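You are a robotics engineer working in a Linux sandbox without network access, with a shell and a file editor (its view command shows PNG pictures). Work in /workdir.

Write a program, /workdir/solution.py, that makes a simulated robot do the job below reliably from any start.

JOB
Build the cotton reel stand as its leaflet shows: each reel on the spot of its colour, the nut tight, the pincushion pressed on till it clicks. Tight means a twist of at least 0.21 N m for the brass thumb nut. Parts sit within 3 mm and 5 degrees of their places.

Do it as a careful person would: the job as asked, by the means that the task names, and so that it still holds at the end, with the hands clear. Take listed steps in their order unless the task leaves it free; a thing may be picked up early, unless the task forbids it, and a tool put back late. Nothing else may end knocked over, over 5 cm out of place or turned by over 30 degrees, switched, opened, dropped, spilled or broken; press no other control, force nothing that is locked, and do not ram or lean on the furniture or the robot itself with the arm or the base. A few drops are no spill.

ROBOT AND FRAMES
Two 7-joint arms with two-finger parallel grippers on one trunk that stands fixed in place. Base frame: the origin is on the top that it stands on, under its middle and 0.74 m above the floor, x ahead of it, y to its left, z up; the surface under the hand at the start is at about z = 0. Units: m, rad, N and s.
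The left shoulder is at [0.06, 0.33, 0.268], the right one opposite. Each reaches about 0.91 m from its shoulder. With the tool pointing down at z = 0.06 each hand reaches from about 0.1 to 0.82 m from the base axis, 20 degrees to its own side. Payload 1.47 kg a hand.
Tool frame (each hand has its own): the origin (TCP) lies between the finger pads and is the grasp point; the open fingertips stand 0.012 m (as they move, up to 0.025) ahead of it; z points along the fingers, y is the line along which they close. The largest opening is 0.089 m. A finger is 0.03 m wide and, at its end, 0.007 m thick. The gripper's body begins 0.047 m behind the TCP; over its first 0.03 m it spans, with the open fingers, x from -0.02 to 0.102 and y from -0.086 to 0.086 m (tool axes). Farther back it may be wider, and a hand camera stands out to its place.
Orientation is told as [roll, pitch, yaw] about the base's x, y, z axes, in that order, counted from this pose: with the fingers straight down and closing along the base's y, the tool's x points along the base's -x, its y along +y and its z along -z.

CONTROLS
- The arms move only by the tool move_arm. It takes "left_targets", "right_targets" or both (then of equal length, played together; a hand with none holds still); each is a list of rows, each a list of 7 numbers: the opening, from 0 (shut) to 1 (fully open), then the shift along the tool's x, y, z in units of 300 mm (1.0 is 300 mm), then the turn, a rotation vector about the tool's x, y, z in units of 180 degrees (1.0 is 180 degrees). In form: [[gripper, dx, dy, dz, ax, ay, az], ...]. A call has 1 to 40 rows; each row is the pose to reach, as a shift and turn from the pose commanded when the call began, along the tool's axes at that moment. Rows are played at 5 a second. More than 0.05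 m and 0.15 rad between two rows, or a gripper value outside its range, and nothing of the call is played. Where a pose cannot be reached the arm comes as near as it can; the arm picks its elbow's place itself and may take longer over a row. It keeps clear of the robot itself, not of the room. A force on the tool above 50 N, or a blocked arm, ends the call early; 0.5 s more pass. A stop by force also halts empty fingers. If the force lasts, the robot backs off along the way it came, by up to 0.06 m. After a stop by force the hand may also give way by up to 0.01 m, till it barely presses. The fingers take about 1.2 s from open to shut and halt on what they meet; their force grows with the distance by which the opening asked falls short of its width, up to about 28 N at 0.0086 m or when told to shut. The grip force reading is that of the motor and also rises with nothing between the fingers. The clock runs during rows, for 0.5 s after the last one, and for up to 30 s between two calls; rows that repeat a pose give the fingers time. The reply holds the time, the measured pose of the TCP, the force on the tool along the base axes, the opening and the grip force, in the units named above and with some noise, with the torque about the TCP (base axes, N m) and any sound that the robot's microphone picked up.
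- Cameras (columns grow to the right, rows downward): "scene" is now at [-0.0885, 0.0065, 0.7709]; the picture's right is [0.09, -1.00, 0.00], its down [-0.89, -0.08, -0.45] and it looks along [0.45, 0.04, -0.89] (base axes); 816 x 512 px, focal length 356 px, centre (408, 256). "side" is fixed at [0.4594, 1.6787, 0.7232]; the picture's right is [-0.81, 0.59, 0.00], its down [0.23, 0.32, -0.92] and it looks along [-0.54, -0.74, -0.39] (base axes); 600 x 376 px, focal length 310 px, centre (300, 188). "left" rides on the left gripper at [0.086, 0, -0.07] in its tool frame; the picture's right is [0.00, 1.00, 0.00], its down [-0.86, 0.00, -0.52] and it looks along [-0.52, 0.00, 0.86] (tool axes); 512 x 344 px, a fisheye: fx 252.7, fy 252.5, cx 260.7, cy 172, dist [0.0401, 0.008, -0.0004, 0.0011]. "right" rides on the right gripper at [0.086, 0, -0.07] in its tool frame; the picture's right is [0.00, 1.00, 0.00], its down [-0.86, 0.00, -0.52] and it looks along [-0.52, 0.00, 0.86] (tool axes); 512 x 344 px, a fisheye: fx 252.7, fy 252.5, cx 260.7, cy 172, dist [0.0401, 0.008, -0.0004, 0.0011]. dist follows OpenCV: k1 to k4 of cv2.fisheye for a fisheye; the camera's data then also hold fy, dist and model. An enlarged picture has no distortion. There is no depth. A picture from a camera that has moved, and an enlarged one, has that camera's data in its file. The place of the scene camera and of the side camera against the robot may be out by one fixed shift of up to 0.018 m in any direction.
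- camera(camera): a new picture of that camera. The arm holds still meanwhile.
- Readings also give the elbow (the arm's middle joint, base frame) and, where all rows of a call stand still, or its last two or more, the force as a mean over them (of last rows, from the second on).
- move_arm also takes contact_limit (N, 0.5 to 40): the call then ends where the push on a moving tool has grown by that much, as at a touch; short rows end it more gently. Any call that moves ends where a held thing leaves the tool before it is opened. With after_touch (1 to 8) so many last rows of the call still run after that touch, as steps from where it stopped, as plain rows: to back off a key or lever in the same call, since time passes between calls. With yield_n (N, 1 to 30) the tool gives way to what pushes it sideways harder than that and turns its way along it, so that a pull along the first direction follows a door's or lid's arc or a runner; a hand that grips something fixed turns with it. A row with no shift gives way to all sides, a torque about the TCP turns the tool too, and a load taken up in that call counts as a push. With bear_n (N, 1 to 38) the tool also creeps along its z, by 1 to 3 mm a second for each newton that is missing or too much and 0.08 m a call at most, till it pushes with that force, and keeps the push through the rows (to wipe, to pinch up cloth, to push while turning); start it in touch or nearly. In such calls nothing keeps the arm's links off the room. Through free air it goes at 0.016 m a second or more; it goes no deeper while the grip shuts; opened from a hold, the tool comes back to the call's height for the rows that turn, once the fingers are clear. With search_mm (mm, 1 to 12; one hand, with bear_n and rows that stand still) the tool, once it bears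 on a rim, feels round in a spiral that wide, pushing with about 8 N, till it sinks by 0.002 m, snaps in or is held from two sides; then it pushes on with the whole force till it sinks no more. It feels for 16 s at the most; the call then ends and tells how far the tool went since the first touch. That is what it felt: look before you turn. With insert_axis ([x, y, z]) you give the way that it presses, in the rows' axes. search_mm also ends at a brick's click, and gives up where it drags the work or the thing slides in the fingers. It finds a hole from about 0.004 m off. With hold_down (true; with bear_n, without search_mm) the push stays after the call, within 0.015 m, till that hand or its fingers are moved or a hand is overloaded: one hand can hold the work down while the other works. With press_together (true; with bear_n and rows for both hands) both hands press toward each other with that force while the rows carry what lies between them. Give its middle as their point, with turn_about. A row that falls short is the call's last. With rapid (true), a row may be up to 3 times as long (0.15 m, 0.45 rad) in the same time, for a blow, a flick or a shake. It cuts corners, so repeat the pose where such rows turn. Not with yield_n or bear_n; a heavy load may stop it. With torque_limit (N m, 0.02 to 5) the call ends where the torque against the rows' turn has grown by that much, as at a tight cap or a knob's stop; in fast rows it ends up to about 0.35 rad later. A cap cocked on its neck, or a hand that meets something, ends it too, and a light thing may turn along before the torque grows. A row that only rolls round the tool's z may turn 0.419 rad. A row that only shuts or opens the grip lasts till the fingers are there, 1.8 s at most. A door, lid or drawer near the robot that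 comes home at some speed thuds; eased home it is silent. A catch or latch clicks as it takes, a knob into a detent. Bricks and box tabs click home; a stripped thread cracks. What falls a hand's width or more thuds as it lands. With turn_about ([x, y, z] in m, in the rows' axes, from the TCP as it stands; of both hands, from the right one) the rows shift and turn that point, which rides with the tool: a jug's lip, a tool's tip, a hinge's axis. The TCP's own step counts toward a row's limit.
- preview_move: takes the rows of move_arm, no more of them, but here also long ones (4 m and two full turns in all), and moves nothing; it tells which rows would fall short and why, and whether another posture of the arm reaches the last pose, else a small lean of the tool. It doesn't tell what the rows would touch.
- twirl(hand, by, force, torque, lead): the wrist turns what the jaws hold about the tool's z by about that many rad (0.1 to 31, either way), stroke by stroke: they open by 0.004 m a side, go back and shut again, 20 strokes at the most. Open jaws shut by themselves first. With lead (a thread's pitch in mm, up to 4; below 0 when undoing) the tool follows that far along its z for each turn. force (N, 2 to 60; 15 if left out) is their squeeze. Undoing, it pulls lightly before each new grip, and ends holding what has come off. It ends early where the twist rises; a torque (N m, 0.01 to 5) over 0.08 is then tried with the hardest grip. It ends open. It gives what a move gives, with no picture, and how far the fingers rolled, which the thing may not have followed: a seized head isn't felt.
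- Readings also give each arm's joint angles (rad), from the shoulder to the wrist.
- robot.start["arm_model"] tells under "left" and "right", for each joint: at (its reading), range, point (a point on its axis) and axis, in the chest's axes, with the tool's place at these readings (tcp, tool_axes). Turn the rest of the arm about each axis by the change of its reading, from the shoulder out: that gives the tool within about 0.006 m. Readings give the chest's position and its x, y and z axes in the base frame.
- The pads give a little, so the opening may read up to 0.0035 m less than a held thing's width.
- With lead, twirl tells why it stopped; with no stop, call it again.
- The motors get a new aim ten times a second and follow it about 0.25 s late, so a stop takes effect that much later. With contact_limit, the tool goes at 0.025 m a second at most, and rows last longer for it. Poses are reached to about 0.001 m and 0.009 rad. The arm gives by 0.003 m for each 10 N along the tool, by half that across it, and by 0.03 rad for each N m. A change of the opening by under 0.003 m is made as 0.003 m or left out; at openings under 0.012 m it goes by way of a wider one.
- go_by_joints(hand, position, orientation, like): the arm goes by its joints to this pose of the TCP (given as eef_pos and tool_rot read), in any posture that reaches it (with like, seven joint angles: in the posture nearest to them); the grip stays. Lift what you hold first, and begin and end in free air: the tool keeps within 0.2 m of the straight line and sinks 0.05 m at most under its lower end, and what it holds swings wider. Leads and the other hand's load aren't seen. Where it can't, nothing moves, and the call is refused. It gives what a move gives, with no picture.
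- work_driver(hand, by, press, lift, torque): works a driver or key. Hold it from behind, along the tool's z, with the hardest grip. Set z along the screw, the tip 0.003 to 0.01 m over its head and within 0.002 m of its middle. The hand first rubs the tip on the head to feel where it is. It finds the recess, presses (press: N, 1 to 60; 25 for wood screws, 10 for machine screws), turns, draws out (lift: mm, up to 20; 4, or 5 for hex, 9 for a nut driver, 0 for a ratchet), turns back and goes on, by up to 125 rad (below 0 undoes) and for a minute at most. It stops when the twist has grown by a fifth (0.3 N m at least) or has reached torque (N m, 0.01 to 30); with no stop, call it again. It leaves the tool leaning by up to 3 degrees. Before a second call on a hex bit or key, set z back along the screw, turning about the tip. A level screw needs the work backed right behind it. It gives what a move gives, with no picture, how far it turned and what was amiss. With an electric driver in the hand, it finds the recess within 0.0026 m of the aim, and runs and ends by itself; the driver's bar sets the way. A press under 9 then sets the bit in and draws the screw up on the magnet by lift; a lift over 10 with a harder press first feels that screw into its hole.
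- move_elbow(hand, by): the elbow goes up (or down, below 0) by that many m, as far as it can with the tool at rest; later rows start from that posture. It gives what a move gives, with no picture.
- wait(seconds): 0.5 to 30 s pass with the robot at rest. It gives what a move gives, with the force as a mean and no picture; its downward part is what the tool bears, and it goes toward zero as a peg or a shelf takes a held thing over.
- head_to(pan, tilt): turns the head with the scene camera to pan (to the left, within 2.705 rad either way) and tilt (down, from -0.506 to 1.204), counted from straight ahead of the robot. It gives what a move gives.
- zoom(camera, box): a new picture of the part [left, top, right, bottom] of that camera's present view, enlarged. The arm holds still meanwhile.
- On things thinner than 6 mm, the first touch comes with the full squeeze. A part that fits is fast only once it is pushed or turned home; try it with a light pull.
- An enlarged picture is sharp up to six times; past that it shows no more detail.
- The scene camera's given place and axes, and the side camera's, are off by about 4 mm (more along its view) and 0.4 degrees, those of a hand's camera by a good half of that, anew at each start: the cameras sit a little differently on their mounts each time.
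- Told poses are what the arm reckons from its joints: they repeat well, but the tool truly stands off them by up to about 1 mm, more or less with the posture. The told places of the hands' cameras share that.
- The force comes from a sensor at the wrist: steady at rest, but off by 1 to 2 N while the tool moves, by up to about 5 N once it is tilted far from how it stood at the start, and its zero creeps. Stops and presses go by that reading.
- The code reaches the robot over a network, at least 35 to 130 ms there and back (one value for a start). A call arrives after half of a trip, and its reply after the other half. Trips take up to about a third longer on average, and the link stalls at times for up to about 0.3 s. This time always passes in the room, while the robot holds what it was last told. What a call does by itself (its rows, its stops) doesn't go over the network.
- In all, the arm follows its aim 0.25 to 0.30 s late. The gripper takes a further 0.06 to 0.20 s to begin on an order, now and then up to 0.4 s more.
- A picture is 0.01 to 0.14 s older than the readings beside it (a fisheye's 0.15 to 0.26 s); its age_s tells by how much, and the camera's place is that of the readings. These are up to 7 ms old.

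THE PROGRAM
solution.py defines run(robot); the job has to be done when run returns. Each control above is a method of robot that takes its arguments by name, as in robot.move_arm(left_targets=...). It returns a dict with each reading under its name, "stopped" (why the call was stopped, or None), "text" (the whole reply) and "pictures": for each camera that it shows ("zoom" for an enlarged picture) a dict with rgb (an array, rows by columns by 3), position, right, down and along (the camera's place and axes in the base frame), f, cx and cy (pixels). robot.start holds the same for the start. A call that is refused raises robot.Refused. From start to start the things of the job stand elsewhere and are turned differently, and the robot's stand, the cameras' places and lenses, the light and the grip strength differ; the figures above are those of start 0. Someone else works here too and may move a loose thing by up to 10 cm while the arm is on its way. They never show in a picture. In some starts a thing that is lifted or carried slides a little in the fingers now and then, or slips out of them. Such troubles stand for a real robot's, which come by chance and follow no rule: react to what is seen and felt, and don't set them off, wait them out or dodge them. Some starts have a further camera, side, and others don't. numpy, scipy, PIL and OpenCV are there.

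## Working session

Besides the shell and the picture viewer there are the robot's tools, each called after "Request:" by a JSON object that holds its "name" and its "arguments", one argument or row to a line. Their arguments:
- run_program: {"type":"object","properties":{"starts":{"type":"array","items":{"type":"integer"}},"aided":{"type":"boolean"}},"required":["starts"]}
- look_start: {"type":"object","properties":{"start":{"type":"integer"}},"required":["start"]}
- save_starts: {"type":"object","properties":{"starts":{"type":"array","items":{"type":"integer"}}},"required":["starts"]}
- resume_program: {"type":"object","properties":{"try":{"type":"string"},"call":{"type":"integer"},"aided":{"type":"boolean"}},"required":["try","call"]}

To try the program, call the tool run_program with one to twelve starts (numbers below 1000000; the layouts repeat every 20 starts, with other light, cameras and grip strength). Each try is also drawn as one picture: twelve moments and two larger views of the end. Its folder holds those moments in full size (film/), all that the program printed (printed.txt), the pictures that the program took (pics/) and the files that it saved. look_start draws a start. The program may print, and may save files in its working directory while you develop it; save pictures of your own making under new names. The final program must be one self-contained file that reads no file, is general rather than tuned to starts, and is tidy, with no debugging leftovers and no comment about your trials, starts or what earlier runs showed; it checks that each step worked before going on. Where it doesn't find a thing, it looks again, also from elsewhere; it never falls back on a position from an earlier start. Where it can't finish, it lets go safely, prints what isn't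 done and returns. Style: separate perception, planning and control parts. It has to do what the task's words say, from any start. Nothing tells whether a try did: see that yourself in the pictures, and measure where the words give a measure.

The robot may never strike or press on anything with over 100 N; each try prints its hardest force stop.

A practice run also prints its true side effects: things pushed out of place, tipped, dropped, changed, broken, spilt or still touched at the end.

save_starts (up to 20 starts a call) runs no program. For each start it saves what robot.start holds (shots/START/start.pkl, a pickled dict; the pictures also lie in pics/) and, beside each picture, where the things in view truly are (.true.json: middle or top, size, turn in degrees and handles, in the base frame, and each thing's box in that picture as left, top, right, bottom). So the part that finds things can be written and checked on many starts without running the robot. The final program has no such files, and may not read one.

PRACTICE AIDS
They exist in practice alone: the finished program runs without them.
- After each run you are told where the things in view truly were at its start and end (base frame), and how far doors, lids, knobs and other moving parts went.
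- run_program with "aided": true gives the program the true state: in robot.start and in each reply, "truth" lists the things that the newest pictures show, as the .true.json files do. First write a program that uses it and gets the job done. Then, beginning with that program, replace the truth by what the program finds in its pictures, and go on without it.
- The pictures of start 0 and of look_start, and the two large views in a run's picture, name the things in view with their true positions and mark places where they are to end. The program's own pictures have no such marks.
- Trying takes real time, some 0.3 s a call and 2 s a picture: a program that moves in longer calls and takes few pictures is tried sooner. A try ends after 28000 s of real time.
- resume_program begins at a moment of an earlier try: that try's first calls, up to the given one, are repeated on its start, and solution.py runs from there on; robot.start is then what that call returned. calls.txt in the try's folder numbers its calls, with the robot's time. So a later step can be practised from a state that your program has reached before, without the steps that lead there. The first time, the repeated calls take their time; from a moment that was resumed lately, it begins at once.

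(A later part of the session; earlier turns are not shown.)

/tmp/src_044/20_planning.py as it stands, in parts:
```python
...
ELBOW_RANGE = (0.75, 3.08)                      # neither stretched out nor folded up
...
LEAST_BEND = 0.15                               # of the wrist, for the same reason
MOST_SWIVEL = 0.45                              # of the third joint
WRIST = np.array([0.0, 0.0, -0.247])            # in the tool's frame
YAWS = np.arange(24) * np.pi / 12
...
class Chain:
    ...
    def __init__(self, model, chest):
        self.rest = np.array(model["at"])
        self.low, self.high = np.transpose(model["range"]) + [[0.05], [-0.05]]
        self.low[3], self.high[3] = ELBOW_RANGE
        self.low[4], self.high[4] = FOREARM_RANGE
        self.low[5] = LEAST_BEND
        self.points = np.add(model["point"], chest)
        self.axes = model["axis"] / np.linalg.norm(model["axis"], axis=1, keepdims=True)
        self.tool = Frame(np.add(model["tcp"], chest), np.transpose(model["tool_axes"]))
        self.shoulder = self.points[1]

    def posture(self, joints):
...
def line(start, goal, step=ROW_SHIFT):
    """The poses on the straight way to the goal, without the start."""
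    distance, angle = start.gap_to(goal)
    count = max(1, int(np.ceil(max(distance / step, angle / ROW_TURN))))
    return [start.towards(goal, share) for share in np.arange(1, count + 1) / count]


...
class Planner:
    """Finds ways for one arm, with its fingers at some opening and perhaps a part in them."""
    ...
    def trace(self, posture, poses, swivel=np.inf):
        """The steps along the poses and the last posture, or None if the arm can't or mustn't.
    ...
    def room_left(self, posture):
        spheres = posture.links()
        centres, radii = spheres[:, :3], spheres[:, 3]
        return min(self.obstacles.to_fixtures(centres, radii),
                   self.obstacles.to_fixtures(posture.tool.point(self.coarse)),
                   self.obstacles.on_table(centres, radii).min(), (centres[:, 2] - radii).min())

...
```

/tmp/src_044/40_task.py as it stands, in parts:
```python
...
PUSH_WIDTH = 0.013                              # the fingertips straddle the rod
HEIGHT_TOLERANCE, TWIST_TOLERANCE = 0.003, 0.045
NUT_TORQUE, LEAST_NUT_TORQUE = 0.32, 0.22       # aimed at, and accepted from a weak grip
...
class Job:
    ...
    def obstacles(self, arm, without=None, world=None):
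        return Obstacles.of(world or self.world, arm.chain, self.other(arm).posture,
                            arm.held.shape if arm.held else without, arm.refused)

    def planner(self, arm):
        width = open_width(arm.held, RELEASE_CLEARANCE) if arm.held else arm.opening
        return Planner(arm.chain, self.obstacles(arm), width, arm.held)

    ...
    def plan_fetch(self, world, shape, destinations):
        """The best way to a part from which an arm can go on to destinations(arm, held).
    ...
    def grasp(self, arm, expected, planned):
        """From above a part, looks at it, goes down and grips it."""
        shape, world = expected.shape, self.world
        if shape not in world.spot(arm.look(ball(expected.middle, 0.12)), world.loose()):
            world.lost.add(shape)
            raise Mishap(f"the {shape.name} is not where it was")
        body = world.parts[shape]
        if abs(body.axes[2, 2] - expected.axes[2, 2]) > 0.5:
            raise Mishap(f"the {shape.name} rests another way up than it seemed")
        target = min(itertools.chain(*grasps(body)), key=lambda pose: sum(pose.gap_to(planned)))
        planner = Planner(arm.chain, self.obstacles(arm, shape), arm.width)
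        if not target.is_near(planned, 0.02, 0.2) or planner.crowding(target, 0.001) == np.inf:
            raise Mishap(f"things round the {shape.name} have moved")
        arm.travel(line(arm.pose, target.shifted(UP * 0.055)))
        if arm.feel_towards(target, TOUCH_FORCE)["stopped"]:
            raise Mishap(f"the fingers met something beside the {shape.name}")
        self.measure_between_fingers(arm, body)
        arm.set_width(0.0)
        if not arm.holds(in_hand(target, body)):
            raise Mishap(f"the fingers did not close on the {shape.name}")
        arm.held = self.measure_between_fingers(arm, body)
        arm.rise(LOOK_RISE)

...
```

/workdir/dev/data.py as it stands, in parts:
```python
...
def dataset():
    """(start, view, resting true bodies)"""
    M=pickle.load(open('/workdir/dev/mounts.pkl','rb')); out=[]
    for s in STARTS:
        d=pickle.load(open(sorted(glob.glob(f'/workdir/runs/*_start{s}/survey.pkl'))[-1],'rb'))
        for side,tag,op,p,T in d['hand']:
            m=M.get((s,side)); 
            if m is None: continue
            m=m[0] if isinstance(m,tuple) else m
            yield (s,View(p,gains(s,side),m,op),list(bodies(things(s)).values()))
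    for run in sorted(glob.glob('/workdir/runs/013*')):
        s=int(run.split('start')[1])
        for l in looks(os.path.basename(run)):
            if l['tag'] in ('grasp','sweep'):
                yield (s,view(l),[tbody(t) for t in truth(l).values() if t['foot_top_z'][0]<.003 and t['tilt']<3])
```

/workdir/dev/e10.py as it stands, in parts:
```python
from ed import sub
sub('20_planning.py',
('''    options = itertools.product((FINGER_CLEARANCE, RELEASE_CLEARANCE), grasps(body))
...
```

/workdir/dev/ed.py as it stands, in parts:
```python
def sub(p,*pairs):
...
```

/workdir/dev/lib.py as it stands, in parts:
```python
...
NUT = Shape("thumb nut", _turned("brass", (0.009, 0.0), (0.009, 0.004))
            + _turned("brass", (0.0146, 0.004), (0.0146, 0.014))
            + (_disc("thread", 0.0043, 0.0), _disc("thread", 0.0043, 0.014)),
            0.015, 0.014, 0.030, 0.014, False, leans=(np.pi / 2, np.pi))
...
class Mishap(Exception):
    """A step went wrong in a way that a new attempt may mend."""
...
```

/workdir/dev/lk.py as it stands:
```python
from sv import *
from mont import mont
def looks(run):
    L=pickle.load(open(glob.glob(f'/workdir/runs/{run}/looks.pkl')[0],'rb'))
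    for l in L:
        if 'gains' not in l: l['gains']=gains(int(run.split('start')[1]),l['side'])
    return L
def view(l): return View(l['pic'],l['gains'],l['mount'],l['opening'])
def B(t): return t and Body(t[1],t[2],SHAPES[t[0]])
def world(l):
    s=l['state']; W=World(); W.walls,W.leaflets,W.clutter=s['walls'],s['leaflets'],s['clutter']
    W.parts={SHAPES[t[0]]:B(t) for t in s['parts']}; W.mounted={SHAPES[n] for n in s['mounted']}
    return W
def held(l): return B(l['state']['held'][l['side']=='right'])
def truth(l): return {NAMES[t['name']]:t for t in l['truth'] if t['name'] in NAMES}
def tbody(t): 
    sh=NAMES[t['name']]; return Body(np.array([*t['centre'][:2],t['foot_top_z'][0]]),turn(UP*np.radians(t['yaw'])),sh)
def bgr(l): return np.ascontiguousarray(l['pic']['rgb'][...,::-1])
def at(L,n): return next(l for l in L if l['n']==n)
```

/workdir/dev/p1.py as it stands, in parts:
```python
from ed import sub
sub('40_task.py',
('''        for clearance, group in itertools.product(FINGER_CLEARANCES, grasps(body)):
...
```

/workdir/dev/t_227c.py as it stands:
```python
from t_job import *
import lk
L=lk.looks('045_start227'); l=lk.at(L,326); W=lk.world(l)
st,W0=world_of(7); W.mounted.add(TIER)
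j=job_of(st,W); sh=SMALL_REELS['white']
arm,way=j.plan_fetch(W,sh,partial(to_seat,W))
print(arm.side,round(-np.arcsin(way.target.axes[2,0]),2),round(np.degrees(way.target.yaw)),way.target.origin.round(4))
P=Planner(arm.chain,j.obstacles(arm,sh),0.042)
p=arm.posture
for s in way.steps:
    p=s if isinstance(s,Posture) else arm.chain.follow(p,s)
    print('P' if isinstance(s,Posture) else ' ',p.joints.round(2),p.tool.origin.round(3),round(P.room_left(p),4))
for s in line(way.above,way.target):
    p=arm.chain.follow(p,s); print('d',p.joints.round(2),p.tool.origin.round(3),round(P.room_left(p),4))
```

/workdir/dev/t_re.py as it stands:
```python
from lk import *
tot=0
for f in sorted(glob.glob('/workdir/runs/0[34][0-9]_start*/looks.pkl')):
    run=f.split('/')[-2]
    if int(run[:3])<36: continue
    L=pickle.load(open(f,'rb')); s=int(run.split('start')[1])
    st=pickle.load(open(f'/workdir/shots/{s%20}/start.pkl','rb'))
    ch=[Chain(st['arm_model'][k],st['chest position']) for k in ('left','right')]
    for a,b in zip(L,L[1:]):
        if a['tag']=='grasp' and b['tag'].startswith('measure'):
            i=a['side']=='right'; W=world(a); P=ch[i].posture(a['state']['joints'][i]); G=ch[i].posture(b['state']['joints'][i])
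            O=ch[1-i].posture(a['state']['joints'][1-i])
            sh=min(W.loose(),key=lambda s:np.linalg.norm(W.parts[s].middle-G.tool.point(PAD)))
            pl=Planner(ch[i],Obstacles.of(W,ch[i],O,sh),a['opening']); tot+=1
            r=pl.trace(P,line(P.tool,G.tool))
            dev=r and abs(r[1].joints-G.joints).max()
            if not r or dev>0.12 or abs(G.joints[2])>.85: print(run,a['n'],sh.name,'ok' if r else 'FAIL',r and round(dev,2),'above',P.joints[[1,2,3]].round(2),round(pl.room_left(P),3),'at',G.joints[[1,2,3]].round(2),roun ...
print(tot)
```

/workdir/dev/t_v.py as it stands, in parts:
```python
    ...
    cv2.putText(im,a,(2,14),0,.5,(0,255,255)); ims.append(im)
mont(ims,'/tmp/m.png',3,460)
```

```bash
cd /workdir/dev; cat > /tmp/e1.py <<'E'
import sys; sys.path.insert(0,'/workdir/dev')
from ed import sub
sub('20_planning.py',
 ('''MOST_SWIVEL = 0.45                              # of the third joint
''','''SWIVEL_RANGE = (-0.7, 0.7)                      # beyond it, the arm puts its elbow elsewhere
MOST_SWIVEL = 0.45                              # before the elbow is brought back
'''),
 ('''        self.low[3], self.high[3] = ELBOW_RANGE
''','''        self.low[2], self.high[2] = SWIVEL_RANGE
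        self.low[3], self.high[3] = ELBOW_RANGE
'''))
sub('40_task.py',
 ('''            raise Mishap(f"things round the {shape.name} have moved")
''','''            raise Mishap(f"things round the {shape.name} have moved")
        if not planner.trace(arm.posture, line(arm.pose, target)):
            arm.refused.append(planned)
            raise Mishap(f"the {arm.side} arm has no room to go down to the {shape.name}")
'''),
 ('HEIGHT_TOLERANCE, TWIST_TOLERANCE = 0.003, 0.045','HEIGHT_TOLERANCE, TWIST_TOLERANCE = 0.003, 0.035'))
E
python3 /tmp/e1.py; cd ..; ./build.sh dev/log.py; cd dev; export OMP_NUM_THREADS=1 OPENBLAS_NUM_THREADS=1
cat > t_n6.py <<'E'
from t_n import *
t0=time.time()
for k in range(6):
    p=j.plan_fetch(W,NUT,partial(to_seat,W))
    if not p: print('none'); break
    arm,way=p; P=Planner(arm.chain,j.obstacles(arm,NUT),way.opening); q=P.trace(way.posture,line(way.above,way.target))[1]
    print(arm.side,round(-np.arcsin(way.target.axes[2,0]),2),round(np.degrees(way.target.yaw)),way.posture.joints.round(2),q.joints.round(2),round(P.room_left(q),4),round(time.time()-t0),flush=True)
    arm.refused.append(way.target)
E
(timeout 400 python3 t_n6.py > /tmp/n6.txt 2>&1 &); timeout 200 python3 t_227c.py | cut -c1-100 | sed -n '1p;$p'; timeout 300 python3 t_re.py | tail; cat /tmp/n6.txt
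```

```text
2533 solution.py
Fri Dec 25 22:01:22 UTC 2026
right -0.3 75 [ 0.1317 -0.1813  0.0305]
d [ 1.03 -0.38  0.17  3.05  0.04  0.76  2.98] [ 0.132 -0.181  0.03 ] 0.03
036_start205 443 small pink reel FAIL None above [-1.    0.83  2.92] 0.03 at [-0.46  0.73  3.04] 0.03
040_start215 341 upper tier FAIL None above [-0.75  0.72  2.78] 0.026 at [-0.45  0.95  2.89] 0.03
041_start217 281 upper tier FAIL None above [-0.82  0.64  2.84] 0.03 at [-0.5   0.82  2.96] 0.03
044_start225 338 small pink reel FAIL None above [-1.05  0.78  2.97] 0.03 at [-0.49  0.58  3.1 ] 0.023
045_start227 336 small white reel FAIL None above [-1.14  0.72  3.05] 0.002 at [-0.51 -0.15  3.16] 0.005
045_start232 320 upper tier FAIL None above [-1.22  0.85  2.92] 0.03 at [-0.63  0.6   3.09] 0.025
397
right 0.58 -105 [ 1.27 -0.67  0.26  2.93  0.22  1.46  0.02] [ 1.25 -0.29  0.32  3.02  0.25  0.99  0.02] 0.017 10
right 0.58 -120 [ 1.13 -0.72  0.25  2.95  0.29  1.47  0.11] [ 1.12 -0.32  0.32  3.04  0.35  0.99  0.07] 0.0124 20
```

Request:
{"name": "run_program", "arguments": {
  "starts": [227,235,237,238,245,252]
}}

```text
start 227: the program ran to its end; ended at 911 s after 605 calls; force stops 0; side effects: none; picture: runs/046_start227/film.png
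truly, at the start (base frame, m): reel stand base middle [0.356, 0.057, 0.09], turned -103.0 degrees; red cotton reel middle [0.097, 0.064, 0.023], turned 115.0 degrees; orange cotton reel middle [0.415, 0.239, 0.023], turned -166.0 degrees; yellow cotton reel middle [0.298, 0.243, 0.023], turned -108.0 degrees; green cotton reel middle [0.268, -0.087, 0.023], turned 82.0 degrees; blue cotton reel middle [0.213, 0.124, 0.023], turned -171.0 degrees; purple cotton reel middle [0.494, 0.29, 0.023], turned -47.0 degrees; small white cotton reel middle [0.13, -0.178, 0.016], turned 76.0 degrees; small black cotton reel middle [0.276, -0.193, 0.016], turned -176.0 degrees; small pink cotton reel middle [0.291, -0.31, 0.016], turned -61.0 degrees; turned column middle [0.368, 0.323, 0.04], turned 41.0 degrees; upper tier middle [0.381, -0.178, 0.022], turned 168.0 degrees; brass thumb nut middle [0.353, -0.28, 0.007], turned -72.0 degrees; pincushion middle [0.437, -0.292, 0.019], turned -89.0 degrees; reel stand leaflet middle [0.578, 0.026, 0.133], turned -91.0 degrees; red peg middle [0.408, 0.53, 0.065], turned 90.0 degrees
truly, at the end (base frame, m): reel stand base middle [0.356, 0.057, 0.09], turned -103.0 degrees; red cotton reel middle [0.342, -0.005, 0.049], turned -52.0 degrees; orange cotton reel middle [0.403, 0.014, 0.049], turned -178.0 degrees; yellow cotton reel middle [0.418, 0.076, 0.049], turned 22.0 degrees; green cotton reel middle [0.37, 0.119, 0.049], turned 96.0 degrees; blue cotton reel middle [0.31, 0.1, 0.049], turned -95.0 degrees; purple cotton reel middle [0.295, 0.038, 0.049], turned -113.0 degrees; small white cotton reel middle [0.367, 0.022, 0.13], turned 82.0 degrees; small black cotton reel middle [0.382, 0.084, 0.13], turned -105.0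 degrees; small pink cotton reel middle [0.321, 0.064, 0.13], turned 97.0 degrees; turned column middle [0.356, 0.057, 0.066], turned 39.0 degrees; upper tier middle [0.356, 0.057, 0.128], turned -103.0 degrees; brass thumb nut middle [0.41, -0.294, 0.007], turned -122.0 degrees; pincushion middle [0.446, -0.294, 0.019], turned -82.0 degrees; red peg middle [0.351, 0.53, 0.065], turned 90.0 degrees; red peg middle [0.351, 0.59, 0.065], turned 90.0 degrees
Trying again: the orange reel is not between the fingers.
Trying again: things round the orange reel have moved.
Trying again: the right arm was stopped: stopped in row 5 (right hand): the held thing left the tool; the commanded pose is now the measured one.
Trying again: the thumb nut is not where it was.
Trying again: the thumb nut is not where it was.
Trying again: the thumb nut is not where it was.
Trying again: the thumb nut is not where it was.
Trying again: the thumb nut is not where it was.
Trying again: the thumb nut is not where it was.
Stopped because 7 attempts at one step failed. Not done: the thumb nut is not in its place; the pincushion is not in its place; the nut is not tight; the pincushion is not pressed on.

start 235: the program ran to its end; ended at 976 s after 503 calls; force stops 0; side effects: none; picture: runs/046_start235/film.png
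truly, at the start (base frame, m): reel stand base middle [0.411, 0.018, 0.09], turned 10.0 degrees; red cotton reel middle [0.245, 0.086, 0.023], turned 141.0 degrees; orange cotton reel middle [0.522, 0.358, 0.023], turned 10.0 degrees; yellow cotton reel middle [0.402, 0.42, 0.023], turned -98.0 degrees; green cotton reel middle [0.169, 0.085, 0.023], turned -30.0 degrees; blue cotton reel middle [0.2, 0.41, 0.023], turned 120.0 degrees; purple cotton reel middle [0.334, 0.293, 0.023], turned 128.0 degrees; small white cotton reel middle [0.289, -0.28, 0.016], turned -124.0 degrees; small black cotton reel middle [0.138, 0.19, 0.016], turned -157.0 degrees; small pink cotton reel middle [0.363, -0.316, 0.016], turned -95.0 degrees; turned column middle [0.52, 0.455, 0.04], turned -165.0 degrees; upper tier middle [0.13, -0.134, 0.022], turned -6.0 degrees; brass thumb nut middle [0.528, -0.216, 0.007], turned -162.0 degrees; pincushion middle [0.62, -0.247, 0.019], turned 92.0 degrees; reel stand leaflet middle [0.627, 0.06, 0.133], turned -90.0 degrees
truly, at the end (base frame, m): reel stand base middle [0.411, 0.018, 0.09], turned 10.0 degrees; red cotton reel middle [0.474, 0.028, 0.049], turned 172.0 degrees; orange cotton reel middle [0.434, 0.078, 0.049], turned 22.0 degrees; yellow cotton reel middle [0.371, 0.067, 0.049], turned -26.0 degrees; green cotton reel middle [0.349, 0.007, 0.049], turned 6.0 degrees; blue cotton reel middle [0.39, -0.043, 0.049], turned -7.0 degrees; purple cotton reel middle [0.452, -0.032, 0.049], turned 138.0 degrees; small white cotton reel middle [0.438, 0.042, 0.13], turned 179.0 degrees; small black cotton reel middle [0.375, 0.031, 0.13], turned -126.0 degrees; small pink cotton reel middle [0.417, -0.019, 0.13], turned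 -49.0 degrees; turned column middle [0.411, 0.018, 0.066], turned -161.0 degrees; upper tier middle [0.41, 0.018, 0.128], turned 10.0 degrees; brass thumb nut middle [0.411, 0.018, 0.157], turned -111.0 degrees; pincushion middle [0.411, 0.018, 0.188], turned 91.0 degrees; red peg middle [0.401, 0.58, 0.065], turned 90.0 degrees
Trying again: the right arm was stopped: stopped in row 5 (right hand): the held thing left the tool; the commanded pose is now the measured one.
The stand is built.

start 237: the program ran to its end; ended at 1078 s after 581 calls; force stops 0; side effects: none; picture: runs/046_start237/film.png
truly, at the start (base frame, m): reel stand base middle [0.409, 0.051, 0.09], turned 94.0 degrees; red cotton reel middle [0.337, 0.214, 0.023], turned 128.0 degrees; orange cotton reel middle [0.597, 0.39, 0.023], turned -119.0 degrees; yellow cotton reel middle [0.325, 0.458, 0.023], turned -92.0 degrees; green cotton reel middle [0.417, 0.198, 0.023], turned 34.0 degrees; blue cotton reel middle [0.24, 0.159, 0.023], turned -6.0 degrees; purple cotton reel middle [0.46, 0.381, 0.023], turned -135.0 degrees; small white cotton reel middle [0.142, 0.072, 0.016], turned -17.0 degrees; small black cotton reel middle [0.241, -0.075, 0.016], turned 71.0 degrees; small pink cotton reel middle [0.256, 0.076, 0.016], turned 16.0 degrees; turned column middle [0.173, 0.133, 0.04], turned -162.0 degrees; upper tier middle [0.129, -0.155, 0.022], turned -126.0 degrees; brass thumb nut middle [0.372, -0.288, 0.007], turned -162.0 degrees; pincushion middle [0.339, -0.111, 0.019], turned -103.0 degrees; red peg middle [0.401, 0.58, 0.065], turned 90.0 degrees; red peg middle [0.458, 0.58, 0.065], turned 90.0 degrees
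truly, at the end (base frame, m): reel stand base middle [0.41, 0.051, 0.09], turned 94.0 degrees; red cotton reel middle [0.405, 0.115, 0.049], turned 156.0 degrees; orange cotton reel middle [0.352, 0.08, 0.049], turned -69.0 degrees; yellow cotton reel middle [0.356, 0.015, 0.049], turned 42.0 degrees; green cotton reel middle [0.413, -0.013, 0.049], turned 96.0 degrees; blue cotton reel middle [0.467, 0.024, 0.049], turned 82.0 degrees; purple cotton reel middle [0.462, 0.087, 0.049], turned 35.0 degrees; small white cotton reel middle [0.387, 0.081, 0.13], turned 7.0 degrees; small black cotton reel middle [0.394, 0.018, 0.13], turned -170.0 degrees; small pink cotton reel middle [0.445, 0.055, 0.13], turned -44.0 degrees; turned column middle [0.41, 0.051, 0.066], turned -177.0 degrees; upper tier middle [0.409, 0.051, 0.128], turned 96.0 degrees; brass thumb nut middle [0.41, 0.051, 0.157], turned 156.0 degrees; pincushion middle [0.41, 0.051, 0.188], turned -101.0 degrees; red peg middle [0.401, 0.58, 0.065], turned 90.0 degrees
Trying again: the left arm was stopped: stopped in row 9 (left hand): the held thing left the tool; the commanded pose is now the measured one.
Trying again: the left arm was stopped: stopped in row 15 (left hand): the held thing left the tool; the commanded pose is now the measured one.
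Trying again: the purple reel is not between the fingers.
Trying again: things round the purple reel have moved.
The stand is built.

start 238: the program ran to its end; ended at 920 s after 487 calls; force stops 0; side effects: none; picture: runs/046_start238/film.png
truly, at the start (base frame, m): reel stand base middle [0.352, 0.097, 0.09], turned 100.0 degrees; red cotton reel middle [0.238, 0.303, 0.023], turned -150.0 degrees; orange cotton reel middle [0.304, 0.342, 0.023], turned -23.0 degrees; yellow cotton reel middle [0.282, 0.456, 0.023], turned -54.0 degrees; green cotton reel middle [0.485, 0.143, 0.023], turned 1.0 degrees; blue cotton reel middle [0.417, 0.297, 0.023], turned -93.0 degrees; purple cotton reel middle [0.191, 0.13, 0.023], turned 8.0 degrees; small white cotton reel middle [0.165, -0.228, 0.016], turned 145.0 degrees; small black cotton reel middle [0.307, -0.262, 0.016], turned -147.0 degrees; small pink cotton reel middle [0.541, -0.277, 0.016], turned 172.0 degrees; turned column middle [0.569, 0.363, 0.04], turned -143.0 degrees; upper tier middle [0.353, -0.172, 0.022], turned 175.0 degrees; brass thumb nut middle [0.213, -0.061, 0.007], turned -20.0 degrees; pincushion middle [0.429, -0.333, 0.019], turned -166.0 degrees; reel stand leaflet middle [0.615, 0.078, 0.133], turned -90.0 degrees; red peg middle [0.401, 0.58, 0.065], turned 90.0 degrees
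truly, at the end (base frame, m): reel stand base middle [0.352, 0.097, 0.09], turned 100.0 degrees; red cotton reel middle [0.34, 0.161, 0.049], turned -142.0 degrees; orange cotton reel middle [0.291, 0.12, 0.049], turned 50.0 degrees; yellow cotton reel middle [0.302, 0.056, 0.049], turned -7.0 degrees; green cotton reel middle [0.362, 0.034, 0.049], turned 112.0 degrees; blue cotton reel middle [0.411, 0.075, 0.049], turned 164.0 degrees; purple cotton reel middle [0.4, 0.138, 0.049], turned -97.0 degrees; small white cotton reel middle [0.328, 0.127, 0.13], turned -51.0 degrees; small black cotton reel middle [0.338, 0.063, 0.13], turned -40.0 degrees; small pink cotton reel middle [0.387, 0.104, 0.13], turned 83.0 degrees; turned column middle [0.352, 0.097, 0.066], turned -150.0 degrees; upper tier middle [0.352, 0.098, 0.128], turned 100.0 degrees; brass thumb nut middle [0.352, 0.097, 0.157], turned -61.0 degrees; pincushion middle [0.352, 0.097, 0.188], turned -166.0 degrees; red peg middle [0.401, 0.58, 0.065], turned 90.0 degrees
Trying again: the fingers met something beside the green reel.
Trying again: things round the green reel have moved.
The stand is built.

start 245: the program ran to its end; ended at 900 s after 464 calls; force stops 0; side effects: none; picture: runs/046_start245/film.png
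truly, at the start (base frame, m): reel stand base middle [0.276, 0.058, 0.09], turned 74.0 degrees; red cotton reel middle [0.164, 0.265, 0.023], turned -7.0 degrees; orange cotton reel middle [0.465, 0.032, 0.023], turned -122.0 degrees; yellow cotton reel middle [0.401, 0.216, 0.023], turned -78.0 degrees; green cotton reel middle [0.461, 0.122, 0.023], turned -76.0 degrees; blue cotton reel middle [0.412, 0.364, 0.023], turned -122.0 degrees; purple cotton reel middle [0.458, 0.197, 0.023], turned -30.0 degrees; small white cotton reel middle [0.261, -0.144, 0.016], turned -107.0 degrees; small black cotton reel middle [0.117, 0.042, 0.016], turned 80.0 degrees; small pink cotton reel middle [0.179, -0.214, 0.016], turned 102.0 degrees; turned column middle [0.234, 0.358, 0.04], turned 28.0 degrees; upper tier middle [0.466, -0.214, 0.022], turned -169.0 degrees; brass thumb nut middle [0.456, -0.101, 0.007], turned -174.0 degrees; pincushion middle [0.324, -0.284, 0.019], turned -137.0 degrees; reel stand leaflet middle [0.628, 0.091, 0.133], turned -88.0 degrees; red peg middle [0.401, 0.58, 0.065], turned 90.0 degrees
truly, at the end (base frame, m): reel stand base middle [0.277, 0.058, 0.09], turned 74.0 degrees; red cotton reel middle [0.295, 0.119, 0.049], turned -3.0 degrees; orange cotton reel middle [0.233, 0.103, 0.049], turned -44.0 degrees; yellow cotton reel middle [0.215, 0.041, 0.049], turned -4.0 degrees; green cotton reel middle [0.26, -0.004, 0.049], turned -74.0 degrees; blue cotton reel middle [0.322, 0.012, 0.049], turned -173.0 degrees; purple cotton reel middle [0.338, 0.073, 0.049], turned 22.0 degrees; small white cotton reel middle [0.265, 0.094, 0.13], turned -150.0 degrees; small black cotton reel middle [0.25, 0.031, 0.13], turned 67.0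 degrees; small pink cotton reel middle [0.311, 0.05, 0.13], turned -173.0 degrees; turned column middle [0.277, 0.058, 0.066], turned -23.0 degrees; upper tier middle [0.276, 0.058, 0.128], turned 75.0 degrees; brass thumb nut middle [0.277, 0.058, 0.157], turned -173.0 degrees; pincushion middle [0.277, 0.058, 0.188], turned -136.0 degrees; red peg middle [0.401, 0.58, 0.065], turned 90.0 degrees
The stand is built.

start 252: the program ran to its end; ended at 988 s after 515 calls; force stops 0; side effects: none; picture: runs/046_start252/film.png
truly, at the start (base frame, m): reel stand base middle [0.224, 0.025, 0.09], turned 93.0 degrees; red cotton reel middle [0.227, 0.256, 0.023], turned -143.0 degrees; orange cotton reel middle [0.432, 0.357, 0.023], turned -13.0 degrees; yellow cotton reel middle [0.306, 0.218, 0.023], turned 50.0 degrees; green cotton reel middle [0.29, 0.324, 0.023], turned -159.0 degrees; blue cotton reel middle [0.421, 0.019, 0.023], turned -66.0 degrees; purple cotton reel middle [0.16, 0.175, 0.023], turned 75.0 degrees; small white cotton reel middle [0.455, -0.074, 0.016], turned 61.0 degrees; small black cotton reel middle [0.412, -0.179, 0.016], turned 21.0 degrees; small pink cotton reel middle [0.362, -0.111, 0.016], turned 29.0 degrees; turned column middle [0.374, 0.373, 0.04], turned -91.0 degrees; upper tier middle [0.183, -0.229, 0.022], turned -8.0 degrees; brass thumb nut middle [0.403, -0.311, 0.007], turned -84.0 degrees; pincushion middle [0.342, -0.244, 0.019], turned -85.0 degrees; reel stand leaflet middle [0.624, 0.074, 0.133], turned -90.0 degrees
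truly, at the end (base frame, m): reel stand base middle [0.225, 0.025, 0.09], turned 93.0 degrees; red cotton reel middle [0.221, 0.09, 0.049], turned -126.0 degrees; orange cotton reel middle [0.167, 0.055, 0.049], turned 67.0 degrees; yellow cotton reel middle [0.17, -0.009, 0.049], turned 25.0 degrees; green cotton reel middle [0.228, -0.038, 0.049], turned -177.0 degrees; blue cotton reel middle [0.281, -0.003, 0.049], turned 22.0 degrees; purple cotton reel middle [0.278, 0.06, 0.049], turned -164.0 degrees; small white cotton reel middle [0.206, 0.058, 0.13], turned 101.0 degrees; small black cotton reel middle [0.208, -0.006, 0.13], turned 83.0 degrees; small pink cotton reel middle [0.262, 0.027, 0.13], turned -1.0 degrees; turned column middle [0.224, 0.025, 0.066], turned -107.0 degrees; upper tier middle [0.225, 0.026, 0.128], turned 91.0 degrees; brass thumb nut middle [0.225, 0.025, 0.157], turned -49.0 degrees; pincushion middle [0.225, 0.025, 0.188], turned -41.0 degrees; red peg middle [0.401, 0.58, 0.065], turned 90.0 degrees
Trying again: the yellow reel is not between the fingers.
Trying again: things round the yellow reel have moved.
The stand is built.
```

```bash
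cd /workdir; sed -n '/== mount thumb nut/,$p' runs/046_start227/trace.txt | cut -c1-200 | head -50; cat src/15_world.py | sed -n 1,191p
```

```text
[414  632.2] == mount thumb nut
[420  639.8] grasp right tilt -0.0 yaw -60 [ 0.3535 -0.2805  0.    ]
[424  644.0]     measure thumb nu sup 0.86 n 100 d [-0.0, 0.0, 0.0] rot [0.0, 0.0, 0.0]
[426  645.6]     measure thumb nu sup 0.88 n 86 d [-0.5, 0.2, -0.0] rot [0.0, 0.0, 0.0]
[427  647.2]   * move_arm {} [0.3539, -0.2803, 0.1168] F [-0.6, 0.1, 0.1] open 0.0 right joints allow a turn about the tool's z of: [5.76, -1.92] | stopped in row 5 (right hand): the held thing left t
[427  647.2] !! MISHAP the right arm was stopped: stopped in row 5 (right hand): the held thing left the tool; the commanded pose is now the measured one
[432  654.4] == mount thumb nut
[432  654.4] == search ['thumb nut']
[450  676.5] == aside thumb nut
[456  691.7] grasp right tilt -0.0 yaw 180 [ 0.4132 -0.2949  0.014 ]
[457  691.7] !! MISHAP the thumb nut is not where it was
[461  700.0] == mount thumb nut
[461  700.0] == search ['thumb nut']
[479  723.5] == aside thumb nut
[485  735.7] grasp right tilt -0.0 yaw 180 [ 0.4129 -0.2949  0.014 ]
[486  735.7] !! MISHAP the thumb nut is not where it was
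[490  744.2] == mount thumb nut
[490  744.2] == search ['thumb nut']
[508  766.0] == aside thumb nut
[514  777.8] grasp right tilt -0.0 yaw 180 [ 0.4132 -0.2952  0.014 ]
[515  777.8] !! MISHAP the thumb nut is not where it was
[518  785.5] == mount thumb nut
[518  785.5] == search ['thumb nut']
[536  808.5] == aside thumb nut
[542  820.5] grasp right tilt -0.0 yaw 180 [ 0.413  -0.2952  0.014 ]
[543  820.5] !! MISHAP the thumb nut is not where it was
[547  828.5] == mount thumb nut
[547  828.5] == search ['thumb nut']
[565  850.4] == aside thumb nut
[571  861.8] grasp right tilt -0.0 yaw 180 [ 0.4133 -0.2949  0.014 ]
[572  861.8] !! MISHAP the thumb nut is not where it was
[576  870.3] == mount thumb nut
[576  870.3] == search ['thumb nut']
[594  891.4] == aside thumb nut
[600  902.9] grasp right tilt -0.0 yaw 180 [ 0.413  -0.2949  0.014 ]
[601  902.9] !! MISHAP the thumb nut is not where it was
[605  910.6] end cpu 178


def find_clutter(view, walls, leaflets, bodies):
    """Posts round every coloured thing on the table that is none of the bodies."""
    known = np.zeros(view.rgb.shape[:2], np.uint8)
    for body in bodies:
        draw(known, view.camera, body, "hidden")
    for foot in leaflets:
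        corners = leaflet_points(np.array([[-0.5], [0.5]]) * LEAFLET_WIDTH, [0.0, 1.0])
        fill_hull(known, view.camera, foot + corners.reshape(-1, 3), HIDDEN)

    def square(metres):
        return np.ones((1 + round(metres / view.camera.pixel_size(np.zeros(3))),) * 2, np.uint8)

    vivid = np.linalg.norm(cv2.blur(view.chroma, (3, 3)), axis=2) > 0.12
    strange = (vivid & (cv2.dilate(known, square(0.016)) == 0)).astype(np.uint8)
    strange = cv2.dilate(cv2.morphologyEx(strange, cv2.MORPH_OPEN, square(0.005)), square(0.006))
    heights = np.arange(0.0, 0.15, 0.005)
    cells = np.array([(x, y, 0.0) for x in np.arange(0.0, walls[0] - 0.05, 0.01)
                      for y in np.arange(walls[1] + 0.05, FAR_LEFT, 0.01)])
    filled = sample(strange, view.camera.project(cells[:, None] + heights[:, None] * UP))
    mostly = np.cumsum(filled, axis=1) >= 0.75 * np.arange(1, len(heights) + 1)
    tops = (heights * filled * mostly).max(1) * filled[:, 0]
    return np.column_stack([cells[:, :2], np.full(len(cells), 0.007), tops + 0.01])[tops > 0]


# ---- What is known of the table ------------------------------------------------------

GLIMPSED, SEEN, SURELY_SEEN = 0.5, 0.6, 0.68    # scores of a sighting
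UNMOVED_BONUS = 0.04                            # from above, a nut looks alike either way up
TRACKED = 0.45                                  # the support of a fit


class World:
    """The room, and the last place at which each part was seen."""

    def __init__(self):
        self.walls, self.leaflets = None, []
        self.clutter = np.empty((0, 4))
        self.parts = {}
        self.mounted = set()
        self.lost = set()                       # not where they were last seen
        self.fallen = set()                     # these may lie on their sides

    def loose(self):
        return [shape for shape in LOOSE_PARTS if shape not in self.mounted]

    def stand(self):
        return [body for shape, body in self.parts.items() if shape in {BASE, *self.mounted}]

    def riders(self, host):
        return [self.parts[shape] for shape in LOOSE_PARTS
                if shape in self.mounted and HOST[shape] is host]

    def neighbours(self, shape):
        """The loose parts that may be in the way of a hand that takes this one, nearest first."""
        gaps = {other: np.linalg.norm(self.parts[other].middle - self.parts[shape].middle)
                - other.radius for other in self.loose() if other is not shape}
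        return sorted((other for other in gaps if gaps[other] < 0.09), key=gaps.get)

    def nearer_than(self, body, eye):
        """The parts that may hide some of this one; the flat ones with pins hardly do."""
        distance = np.linalg.norm(body.middle - eye)
        return [other for shape, other in self.parts.items()
                if shape is not body.shape and not shape.pins
                and np.linalg.norm(other.middle - eye) < distance]

    def seat(self, shape):
        return seat_on(self.parts[HOST[shape]], shape)

    def stand_shape(self):
        """The base and all that is mounted on it, as one shape."""
        inner = [self.parts[BASE].inverse().carry(self.parts[shape]) for shape in self.mounted]
        return replace(BASE, solids=BASE.solids + tuple(
            solid.placed(body) for body in inner for solid in body.shape.solids))

    def tier_twist(self):
        return wrap(self.parts[TIER].yaw - self.parts[BASE].yaw)

    def at_turn_of(self, shape):
        """The world as it will be when this part's turn has come."""
        future = copy.copy(self)
        future.parts, future.mounted = dict(self.parts), set(self.mounted)
        for earlier in LOOSE_PARTS[:LOOSE_PARTS.index(shape)]:
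            future.parts[earlier] = future.seat(earlier)
            future.mounted.add(earlier)
        return future

    def note(self, body):
        """Notes a part's new place; what is mounted on it goes along."""
        for rider in self.riders(body.shape):
            self.note(body.carry(self.parts[body.shape].inverse().carry(rider)))
        self.parts[body.shape] = body
        self.lost.discard(body.shape)

    def note_drop(self, body):
        """Notes where a part left the fingers; where it came to rest has yet to be seen."""
        self.note(body)
        self.lost.add(body.shape)
        self.fallen.add(body.shape)

    def read_room(self, view):
        self.walls = find_walls(view) or self.walls
        self.leaflets = find_leaflets(view) or self.leaflets

    def read_table(self, view):
        self.parts = {shape: body for shape, body in self.parts.items() if shape is BASE}
        self.spot(view, [BASE, *LOOSE_PARTS])
        self.clutter = find_clutter(view, self.walls, self.leaflets, self.parts.values())

    def decks(self):
        """The z of each level top of the stand, with the part that it belongs to."""
        return {body.origin[2] + z: body for body in self.stand() for *_, z in body.shape.pins}

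    def ways_to_rest(self, shape):
        """Lists of the poses in which a part may be found; a fallen one also on the stand."""
        if shape is BASE or shape not in self.fallen:
            return [resting_poses(self.stand_shape() if shape is BASE else shape)]
        return [resting_poses(shape, level, lean)
                for level in (0.0, *self.decks()) for lean in (0.0, *shape.leans)]

    def spot(self, view, shapes):
        """Looks for parts, notes them and returns their shapes."""
        found = [Sighting(replace(body, shape=shape), score)
                 for shape in shapes for poses in self.ways_to_rest(shape)
                 for body, score in sightings(view, poses)]
        for shape in self.fallen.intersection(shapes, self.parts, LOOSE_PARTS) - self.lost:
            body, score = judge(view, fit_resting(view, self.parts[shape]))
            found.append(Sighting(body, score + UNMOVED_BONUS))
        taken = [body for body in self.stand() if BASE not in shapes]
        for body, score in sorted(found, key=lambda sighting: -sighting.score):
            if (self._is_convincing(view, body, score) and self._is_open(view, body, taken)
                    and all(other.shape is not body.shape for other in taken)):
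                if self._is_elsewhere(body):
                    nearby = post_distances(self.clutter, body.rim_points()) < 0.01
                    self.clutter = self.clutter[~nearby]
                taken.append(body)
                self.note(body)
        return {body.shape for body in taken} & {*shapes}

    def _is_elsewhere(self, body):
        """Whether a body is at a place where its part was not known to be."""
        before = self.parts.get(body.shape)
        return before is None or np.linalg.norm(before.middle - body.middle) > 0.04

    def _is_convincing(self, view, body, score):
        """At a new place a part has to show nearly whole: a sliver may be one of another part."""
        if not self._is_elsewhere(body):
            return score > SEEN
        least = SURELY_SEEN if body.shape in self.parts else SEEN
        return score > least and visible_share(view, body) > 0.75

    def _is_open(self, view, body, others):
        """Whether the body would have support and room, and the camera a free sight of it."""
        if body.bottom > 0.005 and not any(
                abs(body.bottom - level) < 0.005
                and np.linalg.norm((body.middle - deck.origin)[:2]) < deck.shape.radius
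                for level, deck in self.decks().items()):
            return False
        eye, (ahead, right) = view.camera.position, self.walls
        ray = np.linspace(body.middle, eye, int(np.linalg.norm(eye - body.middle) / 0.004))
        on_table = 0.015 < body.middle[0] < ahead and right < body.middle[1] < FAR_LEFT
        if not on_table or any(leaflet_distances(foot, ray).min() < 0 for foot in self.leaflets):
            return False
        posts = np.reshape([post for other in others for post in other.posts()
                            if post[3] > body.bottom + 0.005], (-1, 4))
        radii = 0.6 * body.shape.radius * (np.arange(len(ray)) == 0)
        return bool(np.all(post_distances(posts, ray, radii) > 0))

    def track(self, view, host, cover=None):
        """Measures the base or the mounted tier anew; false if the picture shows it has gone.

        The cover is a part that hides some of it.
        """
        body, in_front = self.parts[host], [cover] if cover else []
        riders = [body.inverse().carry(r) for r in self.riders(host) if r.shape is not TIER]
        if host is BASE and TIER in self.mounted:
            in_front += [self.parts[TIER], *self.riders(TIER)]
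        fit = fit_any_twist(partial(fit_resting, view, in_front=in_front, riders=riders), body)
        if fit.support > TRACKED:
            self.note(fit.body)
        return fit.support > TRACKED or fit.edges is None

    def confirm(self, view, shape, height):
        """A part as the picture shows it on its pin, at about this height; or None."""
        seat = self.seat(shape).at_height(height)
        order = nearest_last(view, [seat] + [b for b in self.stand() if b.shape is not shape])
        in_front = order[[body.shape for body in order].index(shape) + 1:]
        fit = fit_any_twist(partial(fit_on_pin, view, in_front=in_front), seat)
        return fit.body if judge(view, fit, in_front, alone=False).score > SEEN else None
```

```bash
cd /workdir/dev; cat t_v.py; cat mont.py; cat > t_m.py <<'E'
from lk import *
run=sys.argv[1]; L=looks(run); lo=int(sys.argv[2])
sel=[l for l in L if l['n']>=lo][:int(sys.argv[3])]
print([(l['n'],l['tag']) for l in sel])
ims=[cv2.resize(bgr(l),(420,420)) for l in sel]
for im,l in zip(ims,sel): cv2.putText(im,f"{l['n']} {l['tag']}",(5,20),0,0.6,(0,255,255),2)
while len(ims)%3: ims.append(np.zeros_like(ims[0]))
cv2.imwrite('/tmp/m.png',np.vstack([np.hstack(ims[i:i+3]) for i in range(0,len(ims),3)]))
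E
python3 t_m.py 046_start227 425 6
```

```text
from lk import *
import sys
ims=[]
for a in sys.argv[1:]:
    run,n,name=a.split(':'); l=at(looks(run),int(n)); v=view(l); W=world(l)
    sh=next(s for s in SHAPES.values() if name in s.name); b=W.parts[sh]
    im=bgr(l).copy()
    for u in visible_rims(v,b,())[1]: cv2.circle(im,tuple(np.int32(u*16)),16,(0,255,0),-1,shift=4)
    cv2.putText(im,a,(2,14),0,.5,(0,255,255)); ims.append(im)
mont(ims,'/tmp/m.png',3,460)
import sys,cv2,numpy as np
def mont(ims,out,cols=3,w=512):
    ims=[cv2.imread(i) if isinstance(i,str) else i for i in ims]
    ims=[cv2.resize(i,(w,int(w*i.shape[0]/i.shape[1])),interpolation=cv2.INTER_AREA) for i in ims]
    h=max(i.shape[0] for i in ims); ims=[np.pad(i,((0,h-i.shape[0]),(0,0),(0,0))) for i in ims]
    while len(ims)%cols: ims.append(ims[0]*0)
    cv2.imwrite(out,np.vstack([np.hstack(ims[i:i+cols]) for i in range(0,len(ims),cols)]))
if __name__=='__main__': mont(sys.argv[4:],sys.argv[1],int(sys.argv[2]),int(sys.argv[3]))Traceback (most recent call last):
  File "/workdir/dev/t_m.py", line 2, in <module>
    run=sys.argv[1]; L=looks(run); lo=int(sys.argv[2])
        ^^^
NameError: name 'sys' is not defined. Did you forget to import 'sys'?
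```

```bash
cd /workdir/dev; python3 t_v.py 046_start227:457:nut 046_start227:486:nut 046_start227:515:nut
```

```text
(no output)
```

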